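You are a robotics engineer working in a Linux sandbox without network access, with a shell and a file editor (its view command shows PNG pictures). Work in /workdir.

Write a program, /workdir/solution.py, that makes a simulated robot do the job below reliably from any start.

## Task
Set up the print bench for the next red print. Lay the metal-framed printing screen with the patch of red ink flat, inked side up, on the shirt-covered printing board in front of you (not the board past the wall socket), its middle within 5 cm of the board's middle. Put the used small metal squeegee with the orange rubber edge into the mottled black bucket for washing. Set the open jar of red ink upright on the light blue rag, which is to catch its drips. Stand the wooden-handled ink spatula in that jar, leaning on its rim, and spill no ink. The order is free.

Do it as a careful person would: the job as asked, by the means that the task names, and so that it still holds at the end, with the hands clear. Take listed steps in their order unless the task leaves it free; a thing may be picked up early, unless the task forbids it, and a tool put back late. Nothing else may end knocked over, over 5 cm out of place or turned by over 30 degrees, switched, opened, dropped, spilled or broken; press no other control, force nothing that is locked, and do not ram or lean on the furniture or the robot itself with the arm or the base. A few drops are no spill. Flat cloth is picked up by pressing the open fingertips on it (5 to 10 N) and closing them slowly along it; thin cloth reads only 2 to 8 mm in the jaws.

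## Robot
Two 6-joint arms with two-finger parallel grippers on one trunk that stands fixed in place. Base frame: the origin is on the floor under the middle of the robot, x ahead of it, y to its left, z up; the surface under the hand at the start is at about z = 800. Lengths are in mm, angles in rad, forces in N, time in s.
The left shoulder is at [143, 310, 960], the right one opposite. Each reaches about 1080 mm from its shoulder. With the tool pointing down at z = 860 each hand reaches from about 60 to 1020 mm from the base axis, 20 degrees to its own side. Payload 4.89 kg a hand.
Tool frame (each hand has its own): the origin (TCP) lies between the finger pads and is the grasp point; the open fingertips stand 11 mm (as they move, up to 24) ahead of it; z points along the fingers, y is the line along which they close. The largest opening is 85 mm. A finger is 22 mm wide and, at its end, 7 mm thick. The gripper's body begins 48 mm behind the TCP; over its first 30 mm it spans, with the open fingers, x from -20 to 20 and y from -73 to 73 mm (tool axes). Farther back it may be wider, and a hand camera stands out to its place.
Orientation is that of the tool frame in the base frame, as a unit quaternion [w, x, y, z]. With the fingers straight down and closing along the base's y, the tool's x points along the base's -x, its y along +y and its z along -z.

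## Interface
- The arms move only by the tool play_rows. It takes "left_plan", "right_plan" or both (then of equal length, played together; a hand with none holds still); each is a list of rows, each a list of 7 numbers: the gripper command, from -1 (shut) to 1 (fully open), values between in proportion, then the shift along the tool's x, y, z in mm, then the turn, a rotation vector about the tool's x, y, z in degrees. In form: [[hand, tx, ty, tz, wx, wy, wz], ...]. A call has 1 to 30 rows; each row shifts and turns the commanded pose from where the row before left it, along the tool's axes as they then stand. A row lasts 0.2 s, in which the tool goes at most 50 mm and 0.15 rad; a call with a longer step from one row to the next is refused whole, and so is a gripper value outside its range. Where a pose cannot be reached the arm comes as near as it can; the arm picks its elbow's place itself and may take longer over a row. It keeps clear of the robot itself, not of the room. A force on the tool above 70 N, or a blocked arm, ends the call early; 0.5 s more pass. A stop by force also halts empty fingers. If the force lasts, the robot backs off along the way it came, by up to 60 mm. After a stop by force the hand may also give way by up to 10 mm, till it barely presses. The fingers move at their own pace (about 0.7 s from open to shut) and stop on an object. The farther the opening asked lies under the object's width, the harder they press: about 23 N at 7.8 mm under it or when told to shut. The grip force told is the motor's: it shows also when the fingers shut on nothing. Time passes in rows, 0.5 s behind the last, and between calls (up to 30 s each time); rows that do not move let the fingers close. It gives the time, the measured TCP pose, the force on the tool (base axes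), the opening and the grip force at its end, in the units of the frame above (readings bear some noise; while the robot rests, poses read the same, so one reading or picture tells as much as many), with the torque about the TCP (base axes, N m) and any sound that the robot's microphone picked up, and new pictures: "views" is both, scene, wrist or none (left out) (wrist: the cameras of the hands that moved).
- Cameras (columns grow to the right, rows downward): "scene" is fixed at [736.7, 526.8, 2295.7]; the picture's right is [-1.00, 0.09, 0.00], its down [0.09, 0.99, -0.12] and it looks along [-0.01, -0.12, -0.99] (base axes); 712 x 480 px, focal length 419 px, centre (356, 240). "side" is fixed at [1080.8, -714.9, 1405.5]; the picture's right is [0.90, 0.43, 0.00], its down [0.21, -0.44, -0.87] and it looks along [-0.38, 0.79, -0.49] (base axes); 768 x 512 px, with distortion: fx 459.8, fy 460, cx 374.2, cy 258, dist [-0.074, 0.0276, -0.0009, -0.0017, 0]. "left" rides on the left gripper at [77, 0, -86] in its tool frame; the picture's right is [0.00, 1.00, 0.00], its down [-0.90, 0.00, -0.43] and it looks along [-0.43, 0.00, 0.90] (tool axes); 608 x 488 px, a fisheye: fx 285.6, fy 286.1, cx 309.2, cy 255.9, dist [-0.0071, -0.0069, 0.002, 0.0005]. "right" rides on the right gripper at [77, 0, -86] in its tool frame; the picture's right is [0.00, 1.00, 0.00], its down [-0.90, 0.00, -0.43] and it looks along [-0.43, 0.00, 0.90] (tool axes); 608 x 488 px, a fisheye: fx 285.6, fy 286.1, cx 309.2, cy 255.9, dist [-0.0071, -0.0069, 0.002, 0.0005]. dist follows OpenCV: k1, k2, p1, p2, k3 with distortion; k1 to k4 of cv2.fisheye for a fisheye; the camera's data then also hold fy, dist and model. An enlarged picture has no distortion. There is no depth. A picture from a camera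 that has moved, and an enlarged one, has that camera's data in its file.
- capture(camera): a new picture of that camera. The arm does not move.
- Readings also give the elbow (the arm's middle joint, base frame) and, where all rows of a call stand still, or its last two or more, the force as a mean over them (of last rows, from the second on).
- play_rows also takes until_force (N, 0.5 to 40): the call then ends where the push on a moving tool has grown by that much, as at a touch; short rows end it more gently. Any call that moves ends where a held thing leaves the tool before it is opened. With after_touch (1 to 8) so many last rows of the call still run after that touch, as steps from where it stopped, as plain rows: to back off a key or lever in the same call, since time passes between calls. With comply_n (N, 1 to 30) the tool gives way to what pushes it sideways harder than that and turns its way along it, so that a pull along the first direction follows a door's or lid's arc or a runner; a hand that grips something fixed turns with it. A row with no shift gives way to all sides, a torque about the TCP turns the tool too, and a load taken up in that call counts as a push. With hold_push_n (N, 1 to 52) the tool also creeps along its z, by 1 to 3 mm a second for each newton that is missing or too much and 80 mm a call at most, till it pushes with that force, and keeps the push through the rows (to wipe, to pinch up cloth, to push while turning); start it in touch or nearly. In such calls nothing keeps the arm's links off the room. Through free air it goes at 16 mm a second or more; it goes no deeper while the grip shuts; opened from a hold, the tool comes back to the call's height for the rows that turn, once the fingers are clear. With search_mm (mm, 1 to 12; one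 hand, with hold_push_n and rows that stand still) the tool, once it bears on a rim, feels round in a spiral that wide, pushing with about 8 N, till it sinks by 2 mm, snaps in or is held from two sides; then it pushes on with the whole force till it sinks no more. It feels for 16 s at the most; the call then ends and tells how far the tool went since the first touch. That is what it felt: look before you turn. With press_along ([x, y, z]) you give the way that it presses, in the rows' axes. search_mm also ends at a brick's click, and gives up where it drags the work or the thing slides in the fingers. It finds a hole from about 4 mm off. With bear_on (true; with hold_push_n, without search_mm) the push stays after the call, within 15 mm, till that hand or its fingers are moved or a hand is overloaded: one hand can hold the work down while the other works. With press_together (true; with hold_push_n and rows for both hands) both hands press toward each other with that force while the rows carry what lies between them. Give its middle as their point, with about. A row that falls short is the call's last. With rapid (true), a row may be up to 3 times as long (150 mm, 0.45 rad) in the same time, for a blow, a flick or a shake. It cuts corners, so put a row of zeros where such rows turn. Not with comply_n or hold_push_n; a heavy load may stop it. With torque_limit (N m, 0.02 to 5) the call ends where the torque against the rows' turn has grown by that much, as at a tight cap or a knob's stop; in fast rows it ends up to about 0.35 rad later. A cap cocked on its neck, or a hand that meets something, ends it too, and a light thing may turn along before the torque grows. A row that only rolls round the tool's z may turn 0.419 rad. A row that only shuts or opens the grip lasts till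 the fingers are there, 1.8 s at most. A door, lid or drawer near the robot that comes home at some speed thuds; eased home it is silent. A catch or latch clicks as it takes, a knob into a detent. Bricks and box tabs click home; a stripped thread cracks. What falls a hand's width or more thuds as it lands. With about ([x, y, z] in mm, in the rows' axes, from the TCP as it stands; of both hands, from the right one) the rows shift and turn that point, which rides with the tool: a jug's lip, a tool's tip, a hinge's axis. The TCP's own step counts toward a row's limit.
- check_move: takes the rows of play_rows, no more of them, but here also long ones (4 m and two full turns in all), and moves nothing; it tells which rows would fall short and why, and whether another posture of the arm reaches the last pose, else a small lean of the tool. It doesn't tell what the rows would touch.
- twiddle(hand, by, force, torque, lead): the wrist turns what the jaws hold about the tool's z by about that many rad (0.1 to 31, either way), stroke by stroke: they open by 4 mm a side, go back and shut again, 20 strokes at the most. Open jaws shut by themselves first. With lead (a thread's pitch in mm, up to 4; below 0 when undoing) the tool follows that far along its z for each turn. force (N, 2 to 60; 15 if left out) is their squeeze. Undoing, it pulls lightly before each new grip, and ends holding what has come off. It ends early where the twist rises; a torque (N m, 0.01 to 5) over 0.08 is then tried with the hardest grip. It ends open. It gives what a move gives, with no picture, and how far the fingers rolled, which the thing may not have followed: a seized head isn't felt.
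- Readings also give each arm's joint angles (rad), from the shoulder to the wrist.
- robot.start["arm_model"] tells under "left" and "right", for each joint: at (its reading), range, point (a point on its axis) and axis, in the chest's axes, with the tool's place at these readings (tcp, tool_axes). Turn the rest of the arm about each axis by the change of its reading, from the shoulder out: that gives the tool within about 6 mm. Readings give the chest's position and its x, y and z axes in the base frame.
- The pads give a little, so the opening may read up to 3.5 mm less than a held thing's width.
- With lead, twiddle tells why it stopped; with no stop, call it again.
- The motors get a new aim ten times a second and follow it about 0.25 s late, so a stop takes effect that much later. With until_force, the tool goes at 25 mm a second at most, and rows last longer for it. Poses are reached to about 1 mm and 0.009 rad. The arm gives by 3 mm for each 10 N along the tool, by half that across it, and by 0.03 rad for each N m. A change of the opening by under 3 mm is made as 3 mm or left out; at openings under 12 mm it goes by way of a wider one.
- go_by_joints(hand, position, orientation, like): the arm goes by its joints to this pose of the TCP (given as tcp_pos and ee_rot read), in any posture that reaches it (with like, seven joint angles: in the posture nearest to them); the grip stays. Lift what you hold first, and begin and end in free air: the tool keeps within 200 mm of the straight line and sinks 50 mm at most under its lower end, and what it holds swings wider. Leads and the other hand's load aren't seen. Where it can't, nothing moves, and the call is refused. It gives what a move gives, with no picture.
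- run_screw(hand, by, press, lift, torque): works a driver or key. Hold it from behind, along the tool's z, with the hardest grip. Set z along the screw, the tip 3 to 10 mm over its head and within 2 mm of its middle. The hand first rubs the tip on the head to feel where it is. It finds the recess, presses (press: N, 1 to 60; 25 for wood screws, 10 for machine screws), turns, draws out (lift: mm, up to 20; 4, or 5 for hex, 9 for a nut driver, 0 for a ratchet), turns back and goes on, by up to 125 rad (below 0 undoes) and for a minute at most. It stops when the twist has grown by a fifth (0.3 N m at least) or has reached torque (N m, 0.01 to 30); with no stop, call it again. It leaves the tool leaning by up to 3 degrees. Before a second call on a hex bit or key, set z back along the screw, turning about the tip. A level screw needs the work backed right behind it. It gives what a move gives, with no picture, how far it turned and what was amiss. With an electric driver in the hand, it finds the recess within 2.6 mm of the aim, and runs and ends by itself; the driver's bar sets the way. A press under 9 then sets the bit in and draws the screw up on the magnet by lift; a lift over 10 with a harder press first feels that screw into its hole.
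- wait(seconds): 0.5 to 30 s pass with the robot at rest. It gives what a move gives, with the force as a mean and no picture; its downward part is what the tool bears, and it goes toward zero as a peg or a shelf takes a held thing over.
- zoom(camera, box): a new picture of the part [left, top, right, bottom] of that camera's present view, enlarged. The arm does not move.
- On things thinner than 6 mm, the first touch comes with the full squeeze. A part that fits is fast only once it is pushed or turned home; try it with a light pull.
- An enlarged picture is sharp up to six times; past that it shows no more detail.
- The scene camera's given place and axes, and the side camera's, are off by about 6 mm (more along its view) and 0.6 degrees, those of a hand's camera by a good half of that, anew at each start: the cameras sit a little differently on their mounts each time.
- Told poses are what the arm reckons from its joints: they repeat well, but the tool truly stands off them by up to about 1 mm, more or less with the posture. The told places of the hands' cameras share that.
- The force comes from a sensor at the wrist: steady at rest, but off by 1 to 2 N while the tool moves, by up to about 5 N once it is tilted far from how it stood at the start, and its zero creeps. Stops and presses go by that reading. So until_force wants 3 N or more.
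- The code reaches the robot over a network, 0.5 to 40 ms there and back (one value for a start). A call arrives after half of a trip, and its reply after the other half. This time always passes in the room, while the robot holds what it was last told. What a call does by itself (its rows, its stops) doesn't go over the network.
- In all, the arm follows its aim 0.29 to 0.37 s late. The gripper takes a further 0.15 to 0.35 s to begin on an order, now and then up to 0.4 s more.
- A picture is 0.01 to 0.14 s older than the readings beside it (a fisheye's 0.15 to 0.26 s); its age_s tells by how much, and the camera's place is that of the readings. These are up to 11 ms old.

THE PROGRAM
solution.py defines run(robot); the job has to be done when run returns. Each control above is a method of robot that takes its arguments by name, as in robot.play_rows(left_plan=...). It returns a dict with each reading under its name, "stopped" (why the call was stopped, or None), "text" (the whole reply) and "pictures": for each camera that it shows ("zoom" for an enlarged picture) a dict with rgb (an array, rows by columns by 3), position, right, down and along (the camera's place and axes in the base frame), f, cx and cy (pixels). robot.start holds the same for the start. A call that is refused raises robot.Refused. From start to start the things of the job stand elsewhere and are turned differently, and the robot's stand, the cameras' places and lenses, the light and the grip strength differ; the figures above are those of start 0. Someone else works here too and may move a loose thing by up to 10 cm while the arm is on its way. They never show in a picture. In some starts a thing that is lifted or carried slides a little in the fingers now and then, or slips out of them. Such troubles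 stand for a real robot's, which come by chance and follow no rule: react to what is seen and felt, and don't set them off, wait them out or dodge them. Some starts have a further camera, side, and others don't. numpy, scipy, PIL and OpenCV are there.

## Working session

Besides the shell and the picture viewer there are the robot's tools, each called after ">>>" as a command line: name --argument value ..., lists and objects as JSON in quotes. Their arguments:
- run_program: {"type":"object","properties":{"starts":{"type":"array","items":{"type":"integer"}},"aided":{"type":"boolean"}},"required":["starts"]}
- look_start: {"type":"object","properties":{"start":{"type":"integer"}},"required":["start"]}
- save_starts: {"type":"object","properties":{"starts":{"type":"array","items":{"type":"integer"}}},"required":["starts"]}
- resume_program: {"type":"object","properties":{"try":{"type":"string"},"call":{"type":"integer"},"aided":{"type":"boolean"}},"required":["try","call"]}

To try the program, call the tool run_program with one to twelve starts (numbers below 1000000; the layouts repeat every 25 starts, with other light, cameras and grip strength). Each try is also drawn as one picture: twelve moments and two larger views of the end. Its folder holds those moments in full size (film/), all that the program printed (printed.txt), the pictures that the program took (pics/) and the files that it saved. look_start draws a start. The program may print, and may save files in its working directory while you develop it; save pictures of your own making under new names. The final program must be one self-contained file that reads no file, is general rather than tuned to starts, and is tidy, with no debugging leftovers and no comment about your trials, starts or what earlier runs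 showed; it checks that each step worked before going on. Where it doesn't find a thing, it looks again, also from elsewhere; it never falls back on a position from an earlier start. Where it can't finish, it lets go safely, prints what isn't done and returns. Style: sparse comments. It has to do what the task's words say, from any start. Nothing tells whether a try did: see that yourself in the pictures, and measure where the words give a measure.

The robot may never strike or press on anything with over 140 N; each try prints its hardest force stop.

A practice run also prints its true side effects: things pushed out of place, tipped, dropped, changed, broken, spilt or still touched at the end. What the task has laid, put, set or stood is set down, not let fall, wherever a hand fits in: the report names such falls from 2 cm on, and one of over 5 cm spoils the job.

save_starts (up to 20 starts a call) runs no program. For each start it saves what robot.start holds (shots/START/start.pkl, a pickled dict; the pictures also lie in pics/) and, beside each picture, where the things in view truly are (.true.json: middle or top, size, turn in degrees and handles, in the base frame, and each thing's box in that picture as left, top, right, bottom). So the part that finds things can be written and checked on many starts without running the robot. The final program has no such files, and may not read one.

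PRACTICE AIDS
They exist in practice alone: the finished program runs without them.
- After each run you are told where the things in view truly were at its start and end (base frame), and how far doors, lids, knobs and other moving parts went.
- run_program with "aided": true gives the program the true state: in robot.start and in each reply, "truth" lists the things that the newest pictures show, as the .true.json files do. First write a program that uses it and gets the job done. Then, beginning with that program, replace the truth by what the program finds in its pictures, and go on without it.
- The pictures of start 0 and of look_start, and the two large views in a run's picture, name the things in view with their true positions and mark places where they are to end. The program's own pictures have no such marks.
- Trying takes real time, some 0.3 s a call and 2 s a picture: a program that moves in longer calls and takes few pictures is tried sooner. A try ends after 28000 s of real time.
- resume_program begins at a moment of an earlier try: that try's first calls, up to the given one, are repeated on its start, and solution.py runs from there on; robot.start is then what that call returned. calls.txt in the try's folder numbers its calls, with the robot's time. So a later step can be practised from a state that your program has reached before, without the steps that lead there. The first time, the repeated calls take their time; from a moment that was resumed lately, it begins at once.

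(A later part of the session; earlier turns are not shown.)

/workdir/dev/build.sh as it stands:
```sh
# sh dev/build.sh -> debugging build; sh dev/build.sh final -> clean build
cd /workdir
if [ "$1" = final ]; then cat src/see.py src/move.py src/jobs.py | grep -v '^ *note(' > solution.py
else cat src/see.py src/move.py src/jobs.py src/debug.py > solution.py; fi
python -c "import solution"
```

>>> run_program --starts '[134,135,136,137,138,141,142,143,144,149,151,152]'

```text
start 134: the program ran to its end; ended at 251 s after 123 calls; force stops 0; side effects: none; picture: runs/051_start134/film.png
truly, at the start (base frame, mm): inking screen middle [981.0, 730.0, 827.0], turned -90.0 degrees; left platen top [978.0, 90.0, 812.0], turned -90.0 degrees; small squeegee middle [582.0, 765.0, 810.0], turned 74.0 degrees; small bucket middle [484.0, 465.0, 880.0], turned -139.0 degrees; red ink jar middle [578.0, -22.0, 843.0], turned -177.0 degrees; wiping rag middle [500.0, 161.0, 802.0], its own corners [[395.0, 248.0, 800.0], [410.0, 57.0, 800.0], [601.0, 76.0, 800.0], [585.0, 265.0, 800.0]], 96% lying open; ink spatula middle [413.0, -150.0, 808.0], turned 0.0 degrees; red jar top [578.0, -22.0, 804.0], turned -177.0 degrees
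truly, at the end (base frame, mm): inking screen middle [967.0, 90.0, 829.0], turned -90.0 degrees; left platen top [978.0, 90.0, 812.0], turned -90.0 degrees; small squeegee middle [492.0, 449.0, 859.0], turned 22.0 degrees; small bucket middle [484.0, 465.0, 880.0], turned -139.0 degrees; red ink jar middle [495.0, 154.0, 843.0], turned -173.0 degrees; wiping rag middle [500.0, 161.0, 801.0], its own corners [[394.0, 250.0, 800.0], [409.0, 56.0, 800.0], [602.0, 75.0, 800.0], [587.0, 268.0, 800.0]], 99% lying open; ink spatula middle [495.0, 122.0, 878.0], turned 89.0 degrees; red jar top [495.0, 154.0, 805.0], turned -173.0 degrees
The bench is set up.

start 135: the program ran to its end; ended at 230 s after 111 calls; force stops 0; side effects: none; picture: runs/051_start135/film.png
truly, at the start (base frame, mm): inking screen middle [981.0, 730.0, 827.0], turned -90.0 degrees; left platen top [978.0, 90.0, 812.0], turned -90.0 degrees; small squeegee middle [526.0, 857.0, 810.0], turned 12.0 degrees; small bucket middle [483.0, 455.0, 880.0], turned -134.0 degrees; red ink jar middle [446.0, -248.0, 843.0], turned 94.0 degrees; wiping rag middle [500.0, 161.0, 802.0], its own corners [[395.0, 248.0, 800.0], [410.0, 57.0, 800.0], [601.0, 76.0, 800.0], [585.0, 265.0, 800.0]], 96% lying open; ink spatula middle [413.0, -150.0, 808.0], turned 0.0 degrees; red jar top [446.0, -248.0, 804.0], turned 94.0 degrees
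truly, at the end (base frame, mm): inking screen middle [965.0, 87.0, 829.0], turned -90.0 degrees; left platen top [978.0, 90.0, 812.0], turned -90.0 degrees; small squeegee middle [489.0, 448.0, 859.0], turned 15.0 degrees; small bucket middle [483.0, 455.0, 880.0], turned -134.0 degrees; red ink jar middle [489.0, 166.0, 843.0], turned 107.0 degrees; wiping rag middle [500.0, 161.0, 801.0], its own corners [[393.0, 250.0, 800.0], [409.0, 56.0, 800.0], [602.0, 75.0, 800.0], [587.0, 268.0, 800.0]], 99% lying open; ink spatula middle [489.0, 135.0, 878.0], turned 91.0 degrees; red jar top [489.0, 166.0, 805.0], turned 107.0 degrees
The bench is set up.

start 136: the program ran to its end; ended at 243 s after 120 calls; force stops 0; side effects: none; picture: runs/051_start136/film.png
truly, at the start (base frame, mm): inking screen middle [981.0, 680.0, 827.0], turned -90.0 degrees; left platen top [978.0, 40.0, 812.0], turned -90.0 degrees; small squeegee middle [562.0, 798.0, 810.0], turned 67.0 degrees; small bucket middle [495.0, 427.0, 880.0], turned 16.0 degrees; red ink jar middle [537.0, -100.0, 843.0], turned 5.0 degrees; wiping rag middle [500.0, 111.0, 802.0], its own corners [[395.0, 198.0, 800.0], [410.0, 7.0, 800.0], [601.0, 26.0, 800.0], [585.0, 215.0, 800.0]], 96% lying open; ink spatula middle [413.0, -200.0, 808.0], turned 0.0 degrees; red jar top [537.0, -100.0, 804.0], turned 5.0 degrees
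truly, at the end (base frame, mm): inking screen middle [965.0, 41.0, 829.0], turned -90.0 degrees; left platen top [978.0, 40.0, 812.0], turned -90.0 degrees; small squeegee middle [500.0, 417.0, 859.0], turned -100.0 degrees; small bucket middle [495.0, 427.0, 880.0], turned 16.0 degrees; red ink jar middle [494.0, 112.0, 843.0], turned 11.0 degrees; wiping rag middle [500.0, 111.0, 801.0], its own corners [[394.0, 200.0, 800.0], [410.0, 6.0, 800.0], [602.0, 25.0, 800.0], [587.0, 218.0, 800.0]], 98% lying open; ink spatula middle [494.0, 81.0, 878.0], turned 90.0 degrees; red jar top [494.0, 112.0, 805.0], turned 11.0 degrees
The bench is set up.

start 137: the program ran to its end; ended at 246 s after 127 calls; force stops 0; side effects: none; picture: runs/051_start137/film.png
truly, at the start (base frame, mm): inking screen middle [989.0, 802.0, 827.0], turned -90.0 degrees; left platen top [978.0, 140.0, 812.0], turned -90.0 degrees; small squeegee middle [551.0, 970.0, 810.0], turned 30.0 degrees; small bucket middle [485.0, 508.0, 880.0], turned 57.0 degrees; red ink jar middle [415.0, 29.0, 843.0], turned 173.0 degrees; wiping rag middle [500.0, 211.0, 802.0], its own corners [[395.0, 298.0, 800.0], [410.0, 107.0, 800.0], [601.0, 126.0, 800.0], [585.0, 315.0, 800.0]], 96% lying open; ink spatula middle [413.0, -100.0, 808.0], turned 0.0 degrees; red jar top [415.0, 29.0, 804.0], turned 173.0 degrees
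truly, at the end (base frame, mm): inking screen middle [975.0, 140.0, 829.0], turned -90.0 degrees; left platen top [978.0, 140.0, 812.0], turned -90.0 degrees; small squeegee middle [486.0, 502.0, 859.0], turned -59.0 degrees; small bucket middle [485.0, 508.0, 880.0], turned 57.0 degrees; red ink jar middle [502.0, 200.0, 843.0], turned 168.0 degrees; wiping rag middle [500.0, 211.0, 801.0], its own corners [[394.0, 300.0, 800.0], [409.0, 106.0, 800.0], [602.0, 125.0, 800.0], [587.0, 318.0, 800.0]], 99% lying open; ink spatula middle [504.0, 169.0, 878.0], turned 93.0 degrees; red jar top [502.0, 200.0, 805.0], turned 168.0 degrees
The bench is set up.

start 138: the program ran to its end; ended at 347 s after 178 calls; force stops 0; side effects: none; picture: runs/051_start138/film.png
truly, at the start (base frame, mm): inking screen middle [931.0, 780.0, 827.0], turned -90.0 degrees; left platen top [928.0, 140.0, 812.0], turned -90.0 degrees; small squeegee middle [367.0, 774.0, 810.0], turned 56.0 degrees; small bucket middle [475.0, 478.0, 880.0], turned -179.0 degrees; red ink jar middle [385.0, 19.0, 843.0], turned 104.0 degrees; wiping rag middle [450.0, 211.0, 802.0], its own corners [[345.0, 298.0, 800.0], [360.0, 107.0, 800.0], [551.0, 126.0, 800.0], [535.0, 315.0, 800.0]], 96% lying open; ink spatula middle [363.0, -100.0, 808.0], turned 0.0 degrees; red jar top [385.0, 19.0, 804.0], turned 104.0 degrees
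truly, at the end (base frame, mm): inking screen middle [917.0, 139.0, 829.0], turned -90.0 degrees; left platen top [928.0, 140.0, 812.0], turned -90.0 degrees; small squeegee middle [479.0, 476.0, 859.0], turned -18.0 degrees; small bucket middle [475.0, 478.0, 880.0], turned -179.0 degrees; red ink jar middle [448.0, 206.0, 843.0], turned 104.0 degrees; wiping rag middle [450.0, 211.0, 801.0], its own corners [[344.0, 300.0, 800.0], [359.0, 106.0, 800.0], [552.0, 125.0, 800.0], [537.0, 318.0, 800.0]], 99% lying open; ink spatula middle [449.0, 175.0, 878.0], turned 89.0 degrees; red jar top [448.0, 206.0, 805.0], turned 104.0 degrees
The bench is set up.

start 141: the program ran to its end; ended at 238 s after 119 calls; force stops 0; side effects: none; picture: runs/051_start141/film.png
truly, at the start (base frame, mm): inking screen middle [981.0, 680.0, 827.0], turned -90.0 degrees; left platen top [978.0, 40.0, 812.0], turned -90.0 degrees; small squeegee middle [477.0, 876.0, 810.0], turned -39.0 degrees; small bucket middle [472.0, 435.0, 880.0], turned 56.0 degrees; red ink jar middle [435.0, -86.0, 843.0], turned -114.0 degrees; wiping rag middle [500.0, 111.0, 802.0], its own corners [[395.0, 198.0, 800.0], [410.0, 7.0, 800.0], [601.0, 26.0, 800.0], [585.0, 215.0, 800.0]], 96% lying open; ink spatula middle [413.0, -200.0, 808.0], turned 0.0 degrees; red jar top [435.0, -86.0, 804.0], turned -114.0 degrees
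truly, at the end (base frame, mm): inking screen middle [964.0, 42.0, 829.0], turned -90.0 degrees; left platen top [978.0, 40.0, 812.0], turned -90.0 degrees; small squeegee middle [478.0, 421.0, 859.0], turned -86.0 degrees; small bucket middle [472.0, 435.0, 880.0], turned 56.0 degrees; red ink jar middle [499.0, 108.0, 843.0], turned -111.0 degrees; wiping rag middle [500.0, 111.0, 801.0], its own corners [[394.0, 201.0, 800.0], [409.0, 6.0, 800.0], [602.0, 25.0, 800.0], [587.0, 218.0, 800.0]], 98% lying open; ink spatula middle [499.0, 77.0, 878.0], turned 89.0 degrees; red jar top [499.0, 108.0, 805.0], turned -111.0 degrees
The bench is set up.

start 142: the program ran to its end; ended at 237 s after 119 calls; force stops 0; side effects: none; picture: runs/051_start142/film.png
truly, at the start (base frame, mm): inking screen middle [931.0, 680.0, 827.0], turned -90.0 degrees; left platen top [928.0, 40.0, 812.0], turned -90.0 degrees; small squeegee middle [368.0, 749.0, 810.0], turned 68.0 degrees; small bucket middle [466.0, 463.0, 880.0], turned 91.0 degrees; red ink jar middle [470.0, -88.0, 843.0], turned -68.0 degrees; wiping rag middle [450.0, 111.0, 802.0], its own corners [[345.0, 198.0, 800.0], [360.0, 7.0, 800.0], [551.0, 26.0, 800.0], [535.0, 215.0, 800.0]], 96% lying open; ink spatula middle [363.0, -200.0, 808.0], turned 0.0 degrees; red jar top [470.0, -88.0, 804.0], turned -68.0 degrees
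truly, at the end (base frame, mm): inking screen middle [924.0, 35.0, 829.0], turned -90.0 degrees; left platen top [928.0, 40.0, 812.0], turned -90.0 degrees; small squeegee middle [469.0, 460.0, 859.0], turned -50.0 degrees; small bucket middle [466.0, 463.0, 880.0], turned 91.0 degrees; red ink jar middle [454.0, 110.0, 843.0], turned -72.0 degrees; wiping rag middle [450.0, 111.0, 801.0], its own corners [[344.0, 200.0, 800.0], [359.0, 6.0, 800.0], [552.0, 25.0, 800.0], [537.0, 218.0, 800.0]], 99% lying open; ink spatula middle [454.0, 79.0, 878.0], turned 91.0 degrees; red jar top [454.0, 110.0, 805.0], turned -72.0 degrees
The bench is set up.

start 143: the program ran to its end; ended at 217 s after 103 calls; force stops 0; side effects: none; picture: runs/051_start143/film.png
truly, at the start (base frame, mm): inking screen middle [981.0, 730.0, 827.0], turned -90.0 degrees; left platen top [978.0, 90.0, 812.0], turned -90.0 degrees; small squeegee middle [406.0, 737.0, 810.0], turned -16.0 degrees; small bucket middle [514.0, 433.0, 880.0], turned -80.0 degrees; red ink jar middle [544.0, -41.0, 843.0], turned -107.0 degrees; wiping rag middle [500.0, 161.0, 802.0], its own corners [[395.0, 248.0, 800.0], [410.0, 57.0, 800.0], [601.0, 76.0, 800.0], [585.0, 265.0, 800.0]], 96% lying open; ink spatula middle [413.0, -150.0, 808.0], turned 0.0 degrees; red jar top [544.0, -41.0, 804.0], turned -107.0 degrees
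truly, at the end (base frame, mm): inking screen middle [968.0, 84.0, 829.0], turned -89.0 degrees; left platen top [978.0, 90.0, 812.0], turned -90.0 degrees; small squeegee middle [518.0, 424.0, 859.0], turned 53.0 degrees; small bucket middle [514.0, 433.0, 880.0], turned -80.0 degrees; red ink jar middle [497.0, 164.0, 843.0], turned -105.0 degrees; wiping rag middle [500.0, 162.0, 801.0], its own corners [[394.0, 251.0, 800.0], [409.0, 56.0, 800.0], [602.0, 76.0, 800.0], [587.0, 268.0, 800.0]], 98% lying open; ink spatula middle [497.0, 133.0, 878.0], turned 90.0 degrees; red jar top [497.0, 164.0, 805.0], turned -105.0 degrees
The bench is set up.

start 144: the program ran to its end; ended at 280 s after 154 calls; force stops 0; side effects: none; picture: runs/051_start144/film.png
truly, at the start (base frame, mm): inking screen middle [931.0, 680.0, 827.0], turned -90.0 degrees; left platen top [928.0, 40.0, 812.0], turned -90.0 degrees; small squeegee middle [479.0, 784.0, 810.0], turned 89.0 degrees; small bucket middle [475.0, 442.0, 880.0], turned 175.0 degrees; red ink jar middle [432.0, -83.0, 843.0], turned 118.0 degrees; wiping rag middle [450.0, 111.0, 802.0], its own corners [[345.0, 198.0, 800.0], [360.0, 7.0, 800.0], [551.0, 26.0, 800.0], [535.0, 215.0, 800.0]], 96% lying open; ink spatula middle [363.0, -200.0, 808.0], turned 0.0 degrees; red jar top [432.0, -83.0, 804.0], turned 118.0 degrees
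truly, at the end (base frame, mm): inking screen middle [910.0, 42.0, 829.0], turned -90.0 degrees; left platen top [928.0, 40.0, 812.0], turned -90.0 degrees; small squeegee middle [476.0, 434.0, 859.0], turned -15.0 degrees; small bucket middle [475.0, 442.0, 880.0], turned 175.0 degrees; red ink jar middle [450.0, 112.0, 843.0], turned 117.0 degrees; wiping rag middle [450.0, 112.0, 801.0], its own corners [[344.0, 201.0, 800.0], [359.0, 6.0, 800.0], [552.0, 25.0, 800.0], [537.0, 218.0, 800.0]], 99% lying open; ink spatula middle [454.0, 81.0, 878.0], turned 98.0 degrees; red jar top [450.0, 112.0, 805.0], turned 117.0 degrees
The bench is set up.

start 149: the program ran to its end; ended at 233 s after 119 calls; force stops 0; side effects: none; picture: runs/051_start149/film.png
truly, at the start (base frame, mm): inking screen middle [931.0, 680.0, 827.0], turned -90.0 degrees; left platen top [928.0, 40.0, 812.0], turned -90.0 degrees; small squeegee middle [520.0, 758.0, 810.0], turned 93.0 degrees; small bucket middle [480.0, 339.0, 880.0], turned 180.0 degrees; red ink jar middle [517.0, -61.0, 843.0], turned -86.0 degrees; wiping rag middle [450.0, 111.0, 802.0], its own corners [[345.0, 198.0, 800.0], [360.0, 7.0, 800.0], [551.0, 26.0, 800.0], [535.0, 215.0, 800.0]], 96% lying open; ink spatula middle [363.0, -200.0, 808.0], turned 0.0 degrees; red jar top [517.0, -61.0, 804.0], turned -86.0 degrees
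truly, at the end (base frame, mm): inking screen middle [917.0, 42.0, 829.0], turned -90.0 degrees; left platen top [928.0, 40.0, 812.0], turned -90.0 degrees; small squeegee middle [480.0, 348.0, 859.0], turned -8.0 degrees; small bucket middle [480.0, 339.0, 880.0], turned 180.0 degrees; red ink jar middle [444.0, 114.0, 843.0], turned -78.0 degrees; wiping rag middle [450.0, 111.0, 801.0], its own corners [[344.0, 200.0, 800.0], [359.0, 6.0, 800.0], [552.0, 25.0, 800.0], [537.0, 218.0, 800.0]], 99% lying open; ink spatula middle [444.0, 83.0, 878.0], turned 90.0 degrees; red jar top [444.0, 114.0, 805.0], turned -78.0 degrees
The bench is set up.

start 151: the program ran to its end; ended at 229 s after 111 calls; force stops 0; side effects: none; picture: runs/051_start151/film.png
truly, at the start (base frame, mm): inking screen middle [981.0, 730.0, 827.0], turned -90.0 degrees; left platen top [978.0, 90.0, 812.0], turned -90.0 degrees; small squeegee middle [488.0, 897.0, 810.0], turned 1.0 degrees; small bucket middle [488.0, 487.0, 880.0], turned 67.0 degrees; red ink jar middle [531.0, -256.0, 843.0], turned -164.0 degrees; wiping rag middle [500.0, 161.0, 802.0], its own corners [[395.0, 248.0, 800.0], [410.0, 57.0, 800.0], [601.0, 76.0, 800.0], [585.0, 265.0, 800.0]], 96% lying open; ink spatula middle [413.0, -150.0, 808.0], turned 0.0 degrees; red jar top [531.0, -256.0, 804.0], turned -164.0 degrees
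truly, at the end (base frame, mm): inking screen middle [964.0, 89.0, 829.0], turned -90.0 degrees; left platen top [978.0, 90.0, 812.0], turned -90.0 degrees; small squeegee middle [491.0, 482.0, 859.0], turned -49.0 degrees; small bucket middle [488.0, 487.0, 880.0], turned 67.0 degrees; red ink jar middle [503.0, 162.0, 843.0], turned -166.0 degrees; wiping rag middle [500.0, 161.0, 801.0], its own corners [[394.0, 250.0, 800.0], [409.0, 56.0, 800.0], [602.0, 75.0, 800.0], [587.0, 268.0, 800.0]], 98% lying open; ink spatula middle [505.0, 131.0, 878.0], turned 90.0 degrees; red jar top [503.0, 162.0, 805.0], turned -166.0 degrees
The bench is set up.

start 152: the program ran to its end; ended at 291 s after 152 calls; force stops 0; side effects: none; picture: runs/051_start152/film.png
truly, at the start (base frame, mm): inking screen middle [931.0, 730.0, 827.0], turned -90.0 degrees; left platen top [928.0, 90.0, 812.0], turned -90.0 degrees; small squeegee middle [533.0, 733.0, 810.0], turned 171.0 degrees; small bucket middle [444.0, 443.0, 880.0], turned -67.0 degrees; red ink jar middle [506.0, -24.0, 843.0], turned -26.0 degrees; wiping rag middle [450.0, 161.0, 802.0], its own corners [[345.0, 248.0, 800.0], [360.0, 57.0, 800.0], [551.0, 76.0, 800.0], [535.0, 265.0, 800.0]], 96% lying open; ink spatula middle [363.0, -150.0, 808.0], turned 0.0 degrees; red jar top [506.0, -24.0, 804.0], turned -26.0 degrees
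truly, at the end (base frame, mm): inking screen middle [921.0, 93.0, 829.0], turned -90.0 degrees; left platen top [928.0, 90.0, 812.0], turned -90.0 degrees; small squeegee middle [445.0, 451.0, 859.0], turned -14.0 degrees; small bucket middle [444.0, 443.0, 880.0], turned -67.0 degrees; red ink jar middle [451.0, 160.0, 843.0], turned -28.0 degrees; wiping rag middle [450.0, 162.0, 801.0], its own corners [[344.0, 251.0, 800.0], [359.0, 56.0, 800.0], [552.0, 76.0, 800.0], [537.0, 268.0, 800.0]], 98% lying open; ink spatula middle [452.0, 129.0, 879.0], turned 90.0 degrees; red jar top [451.0, 160.0, 805.0], turned -28.0 degrees
The bench is set up.
```

```bash
cd /workdir; r=$(ls runs | tail -1 | cut -c1-3); for d in runs/${r}_*; do echo == $d; grep -E 'close|held thing|TROUBLE|MISS|limit|LET GO|draw|short' $d/notes.txt | cut -c1-80 | tr '\n' ';'; grep -E '^bars' $d/notes.txt | awk '{ if (NF>3) {split($2,a,","); split($4,b,","); printf "two %s %s | ", a[3], b[3]} else {split($2,a,","); printf "one %s | ", a[3]} }'; echo; done
```

```text
== runs/051_start134
STOP left [490,722,969,90,0,0] 0.0 left hand): the held thing left the tool; the;MISS squeegee (490,722,0|0.00) (496,864,-93|1.17)up;one 854 | two 845 844 | 
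== runs/051_start135
one 859 | two 853 864 | 
== runs/051_start136
short right [433,-429,1223,0,-0,0] [430,-430,1220,0,0,0] None;one 850 | two 845 845 | 
== runs/051_start137
one 852 | two 845 844 | 
== runs/051_start138
STOP left [892,373,882,3,-30,6] 0.0 left hand): the held thing left the tool; th;MISS screen (913,583,0|0.00) (916,662,-0|1.82);STOP left [935,574,882,1,-30,-0] 0.0 right [849,152,877,3,-30,3] 30.5 left hand);STOP left [934,572,882,1,-30,0] 0.0 right [850,150,882,2,-30,1] 31.7 left hand):;STOP right [372,3,917,-13,-0,0] 0.0 right hand): the held thing left the tool; t;MISS spatula (372,3,0|0.00) (388,-65,-12|1.53);one 882 | one 849 | two 882 846 | two 882 847 | two 844 845 | 
== runs/051_start141
one 850 | two 845 846 | 
== runs/051_start142
one 850 | two 845 845 | 
== runs/051_start143
one 849 | two 846 845 | 
== runs/051_start144
STOP left [900,346,884,2,-30,6] 0.0 left hand): the held thing left the tool; th;MISS screen (921,556,0|0.00) (930,636,-1|1.88);STOP left [899,299,882,2,-30,6] 0.0 left hand): the held thing left the tool; th;MISS screen (920,509,0|0.00) (930,590,-1|1.90);STOP right [344,-139,886,-7,-0,0] 0.0 right hand): the held thing left the tool;;MISS spatula (344,-139,0|0.00) (368,-187,-7|1.46);one 884 | one 882 | one 849 | two 845 845 | 
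== runs/051_start149
one 850 | two 845 844 | 
== runs/051_start151
one 850 | two 846 846 | 
== runs/051_start152
STOP left [445,672,967,90,-0,-0] 0.0 left hand): the held thing left the tool; t;MISS squeegee (445,672,0|0.00) (445,746,-85|1.15)up;STOP left [895,341,883,3,-30,6] 0.0 left hand): the held thing left the tool; th;MISS screen (916,551,0|0.00) (920,631,0|1.94);STOP right [408,6,950,-20,-0,-0] 0.0 (right hand): the held thing left the tool;;MISS spatula (408,6,0|0.00) (440,-42,-9|1.51);one 883 | one 849 | two 850 849 | 
```

```bash
cd /workdir; grep -E 'loads|^bars' runs/051_start135/notes.txt | cut -c1-120; sh dev/build.sh final; cp solution.py /tmp/solution_v4_final.py; rm -rf /tmp/src_v4; cp -r src /tmp/src_v4; md5sum solution.py; awk 'length>120{print FILENAME": "FNR": "length}' solution.py; grep -n 'note(\|open(\|truth' solution.py; python -m pyflakes solution.py 2>&1 | head; python - <<'E'
import re,ast
s=open('/workdir/solution.py').read()
names=set()
for n in ast.walk(ast.parse(s)):
    if isinstance(n,(ast.FunctionDef,ast.ClassDef)): names.add(n.name)
    if isinstance(n,ast.Name) and isinstance(n.ctx,ast.Store): names.add(n.id)
    if isinstance(n,ast.Attribute) and isinstance(n.ctx,ast.Store): names.add(n.attr)
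print([n for n in names if len(re.findall(r'\b'+n+r'\b',s))<2])
E
sed -n '/# ---- squeegee/,/def find_squeegee/p;/def stand_in_bucket/,/# ---- jar/p;/# ---- screen/,/# ---- spatula/p' solution.py
```

```text
loads 0.4 16.8
bars [928,102,859,1,-30,2] 30.1
loads 5.8 1.6 19.6 23.4
loads 6.3 1.7 14.7 23.1
loads 5.9 2.1 12.4 23.0
loads 5.0 1.8 11.2 22.1
bars [1012,297,853,0,-30,1] 30.1 [902,-123,864,-0,-30,0] 30.1
06467e64423eab2e3d8ba6f30078ed57  solution.py
python3.13: No module named pyflakes
['run']
    # ---- squeegee

    def ease_bucket(self):
        """A bucket that the left shoulder would brush is eased to a spot close to where it first stood."""
        arms, bucket = self.arms, self.known[BUCKET]
        shift = self.bucket_home.at() + shoulder_shift(self.bucket_home) - bucket.at()
        if not shoulder_shift(bucket).any() or np.linalg.norm(shift) < 14:
            return False
        arms.opening["left"] = 0.0
        above = pose(bucket.at(z=BUCKET_RIM + 45))
        seen = BUCKET_CLOSE_UP.best(arms.look("left", above), around(bucket, 130))
        if seen.score > 0.7 and seen.gap(bucket) < 20:
            start = pose(bucket.at(30, z=BUCKET_FLOOR + FINGERTIP))
            if arms.move("left", shifted(above, (30, 0, 0)), shifted(start, 30 * UP), step=8, until_force=3):
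                self.drag("left", [start, shifted(start, shift)], 11)
                self.known[BUCKET] = Spot(*(bucket.at() + shift)[:2])
            arms.move("left", pose((*arms.pose("left")[:2], above[2])), step=30)
        return True

    def find_squeegee(self):
    def stand_in_bucket(self):
        arms = self.arms
        bucket, here = self.known[BUCKET], arms.pose("left")
        way = (bucket.at() - here[:3]) * (1, 1, 0)
        beside = shifted(here, way * max(0, 1 - 205 / np.linalg.norm(way)))
        path = [beside, shifted(beside, 122 * UP)]
        for _ in range(4):
            if not (arms.move("left", *path, pose(bucket.at(z=1105), 90), step=36, rest=2)
                    and arms.holds("left", 12, 28)):
                return
            seen = BUCKET_CLOSE_UP.best(arms.picture("left"), around(bucket, 130))
            if seen.score < 0.7:
                break
            path, moved, bucket = [], seen.gap(bucket), seen
            self.known[BUCKET] = bucket
            if moved < 25 and arms.move("left", pose(bucket.at(z=945), 90), step=32):
                arms.lower(70, "left", force=3)
                arms.grip(arms.width("left") + 10, "left")
                arms.move("left", shifted(arms.pose("left"), 60 * UP), step=12)
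                return
        arms.move("left", pose(bucket.at(z=1105), 90), shifted(here, 122 * UP), here, step=30)
        raise Trouble("the squeegee could not be lowered into the bucket")

    def squeegee_done(self):
        self.arms.park("right")
        self.arms.opening["left"] = 85.0
        bucket = self.locate(BUCKET)
        self.bucket_home = self.bucket_home or bucket
        x, y = np.mgrid[-88:89:2, -88:89:2]
        mouth = np.stack([bucket.x + x, bucket.y + y, np.full(x.shape, BUCKET_RIM)], -1)[np.hypot(x, y) < 88]
        rubber = self.view.sample(mouth[None], COLOURS.index("warm")) > 0
        return rubber.sum() >= 15

    def squeegee_step(self):
        arms = self.arms
        if self.ease_bucket():
            return
        squeegee = self.bring_to_edge()
        pick = self.pick_from_above if squeegee.form is STANDING_SQUEEGEE else self.pick_from_edge
        if pick(squeegee) and arms.holds("left", 12, 28):
            self.stand_in_bucket()
        x, y = arms.pose("left")[:2]
        self.known[SQUEEGEE] = Spot(max(x, self.corner.x + 40), y)

    # ---- jar
    # ---- screen

    def screen_goal(self):
        return Spot(self.board.x - 14, self.board.y)

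    def take_bars(self, screen, grasps):
        arms = self.arms
        before = self.best(SCREEN, arms.picture("scene"), around(screen, 50))
        for hand, grasp in grasps.items():
            arms.opening[hand] = 62.0
            arms.travel(hand, shifted(grasp, 38 * UP))
        after = self.best(SCREEN, arms.picture("scene"), around(screen, 125))
        self.unladen = arms.weigh()
        if after.score >= 1 and after.gap(before) > 15:
            return False
        if arms.play({hand: [grasp] for hand, grasp in grasps.items()}, step=8, until_force=7):
            arms.grip(0, *grasps)
        return all(arms.holds(hand, 25, 35) for hand in grasps)

    def leave_bars(self, *hands):
        """A bar may have slid down in the fingers, so each hand sinks only till its load is gone."""
        arms = self.arms
        for _ in range(5):
            heights = {hand: arms.pose(hand)[2] - BAR_HEIGHT for hand in hands if arms.holds(hand, 25, 40)}
            if 6 <= max(heights.values(), default=0) < BAR_OVERLAP:
                weights = arms.weigh()
                heights = {hand: heights[hand] for hand in heights if weights[hand] > self.unladen[hand] + 1.5}
            if max(heights.values(), default=0) < 6:
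                break
            arms.play({hand: [shifted(arms.pose(hand), (2 - height) * UP)] for hand, height in heights.items()},
                      step=4, until_force=12)
        arms.grip(58, *hands)
        arms.play({hand: [shifted(arms.pose(hand), 45 * UP)] for hand in hands}, step=20)

    def slide_screen(self, screen):
        """One hand raises the near side and draws the screen along its battens, into the other's reach."""
        arms = self.arms
        # Drawn toward the robot too, so that the frame's pins pass the board's hinge block.
        goal = Spot(self.board.x - 27, self.board.y + 225)
        along = SCREEN_MASS_CENTRE - 15

        def raised(spot):
            tool = bar_grasp(spot, along, -1, SCREEN_LIFT)
            tilt = turn(heading(spot.yaw), -np.degrees(SCREEN_LIFT / (2 * BAR_ACROSS + 15)))
            return pose_of(tool[:3], tilt @ axes(tool), spot.yaw)

        if self.take_bars(screen, {"left": bar_grasp(screen, along, -1)}):
            if arms.move("left", raised(screen), step=7) and arms.move("left", raised(goal), step=25):
                arms.move("left", bar_grasp(goal, along, -1, 3), step=5, until_force=12)
            bar = arms.pose("left")
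            self.known[SCREEN] = Spot(bar[0] - along, bar[1] + BAR_ACROSS)
        self.leave_bars("left")

    def carry_screen(self, screen):
        """Both hands carry the screen on a line through its centre of mass, higher than it could slide in them."""
        arms, goal = self.arms, self.screen_goal()

        def grasps(spot, skew, lift=0.0):
            return {"left": bar_grasp(spot, SCREEN_MASS_CENTRE + skew, 1, lift),
                    "right": bar_grasp(spot, SCREEN_MASS_CENTRE - skew, -1, lift)}

        def stretch(skew):
            return max(reach_of(hand, tool) for spot in (screen, goal) for hand, tool in grasps(spot, skew).items())

        skew = min(range(0, 150, 5), key=lambda skew: max(stretch(skew), LONGEST_REACH - 20))
        if self.take_bars(screen, grasps(screen, skew)):
            if arms.play({hand: [tool] for hand, tool in grasps(screen, skew, SCREEN_LIFT).items()}, step=8):
                arms.play({hand: [tool] for hand, tool in grasps(goal, skew, SCREEN_LIFT).items()}, step=22, rest=1)
            self.known[SCREEN] = Spot(*(arms.pose("left") + arms.pose("right"))[:2] / 2)
        self.leave_bars("left", "right")

    def screen_done(self):
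        self.arms.park("right")
        self.arms.opening["left"] = 85.0
        screen = self.locate(SCREEN)
        return screen.gap(self.screen_goal()) < 20 and abs(screen.yaw) < 8

    def screen_step(self):
        screen = self.known[SCREEN]
        if screen.y > self.board.y + 245:
            self.slide_screen(screen)
        else:
            self.carry_screen(screen)

    # ---- spatula
```

```bash
cd /workdir; md5sum solution.py /tmp/solution_v4_final.py; wc solution.py; grep -n "def leave_bars" -A48 src/jobs.py
```

```text
06467e64423eab2e3d8ba6f30078ed57  solution.py
06467e64423eab2e3d8ba6f30078ed57  /tmp/solution_v4_final.py
  988  5400 47009 solution.py
372:    def leave_bars(self, *hands):
373-        """A bar may have slid down in the fingers, so each hand sinks only till its load is gone."""
374-        arms = self.arms
375-        for _ in range(5):
376-            heights = {hand: arms.pose(hand)[2] - BAR_HEIGHT for hand in hands if arms.holds(hand, 25, 40)}
377-            if 6 <= max(heights.values(), default=0) < BAR_OVERLAP:
378-                weights = arms.weigh()
379-                note('loads', [weights[hand] - self.unladen[hand] for hand in hands], list(heights.values()))
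380-                heights = {hand: heights[hand] for hand in heights if weights[hand] > self.unladen[hand] + 1.5}
381-            if max(heights.values(), default=0) < 6:
382-                break
383-            arms.play({hand: [shifted(arms.pose(hand), (2 - height) * UP)] for hand, height in heights.items()},
384-                      step=4, until_force=12)
385-        note('bars', [(arms.pose(hand), arms.width(hand)) for hand in hands])
386-        arms.grip(58, *hands)
387-        arms.play({hand: [shifted(arms.pose(hand), 45 * UP)] for hand in hands}, step=20)
388-
389-    def slide_screen(self, screen):
390-        """One hand raises the near side and draws the screen along its battens, into the other's reach."""
391-        arms = self.arms
392-        # Drawn toward the robot too, so that the frame's pins pass the board's hinge block.
393-        goal = Spot(self.board.x - 27, self.board.y + 225)
394-        along = SCREEN_MASS_CENTRE - 15
395-
396-        def raised(spot):
397-            tool = bar_grasp(spot, along, -1, SCREEN_LIFT)
398-            tilt = turn(heading(spot.yaw), -np.degrees(SCREEN_LIFT / (2 * BAR_ACROSS + 15)))
399-            return pose_of(tool[:3], tilt @ axes(tool), spot.yaw)
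400-
401-        if self.take_bars(screen, {"left": bar_grasp(screen, along, -1)}):
402-            if arms.move("left", raised(screen), step=7) and arms.move("left", raised(goal), step=25):
403-                arms.move("left", bar_grasp(goal, along, -1, 3), step=5, until_force=12)
404-            bar = arms.pose("left")
405-            self.known[SCREEN] = Spot(bar[0] - along, bar[1] + BAR_ACROSS)
406-        self.leave_bars("left")
407-
408-    def carry_screen(self, screen):
409-        """Both hands carry the screen on a line through its centre of mass, higher than it could slide in them."""
410-        arms, goal = self.arms, self.screen_goal()
411-
412-        def grasps(spot, skew, lift=0.0):
413-            return {"left": bar_grasp(spot, SCREEN_MASS_CENTRE + skew, 1, lift),
414-                    "right": bar_grasp(spot, SCREEN_MASS_CENTRE - skew, -1, lift)}
415-
416-        def stretch(skew):
417-            return max(reach_of(hand, tool) for spot in (screen, goal) for hand, tool in grasps(spot, skew).items())
418-
419-        skew = min(range(0, 150, 5), key=lambda skew: max(stretch(skew), LONGEST_REACH - 20))
420-        note('skew', skew, stretch(skew))
```

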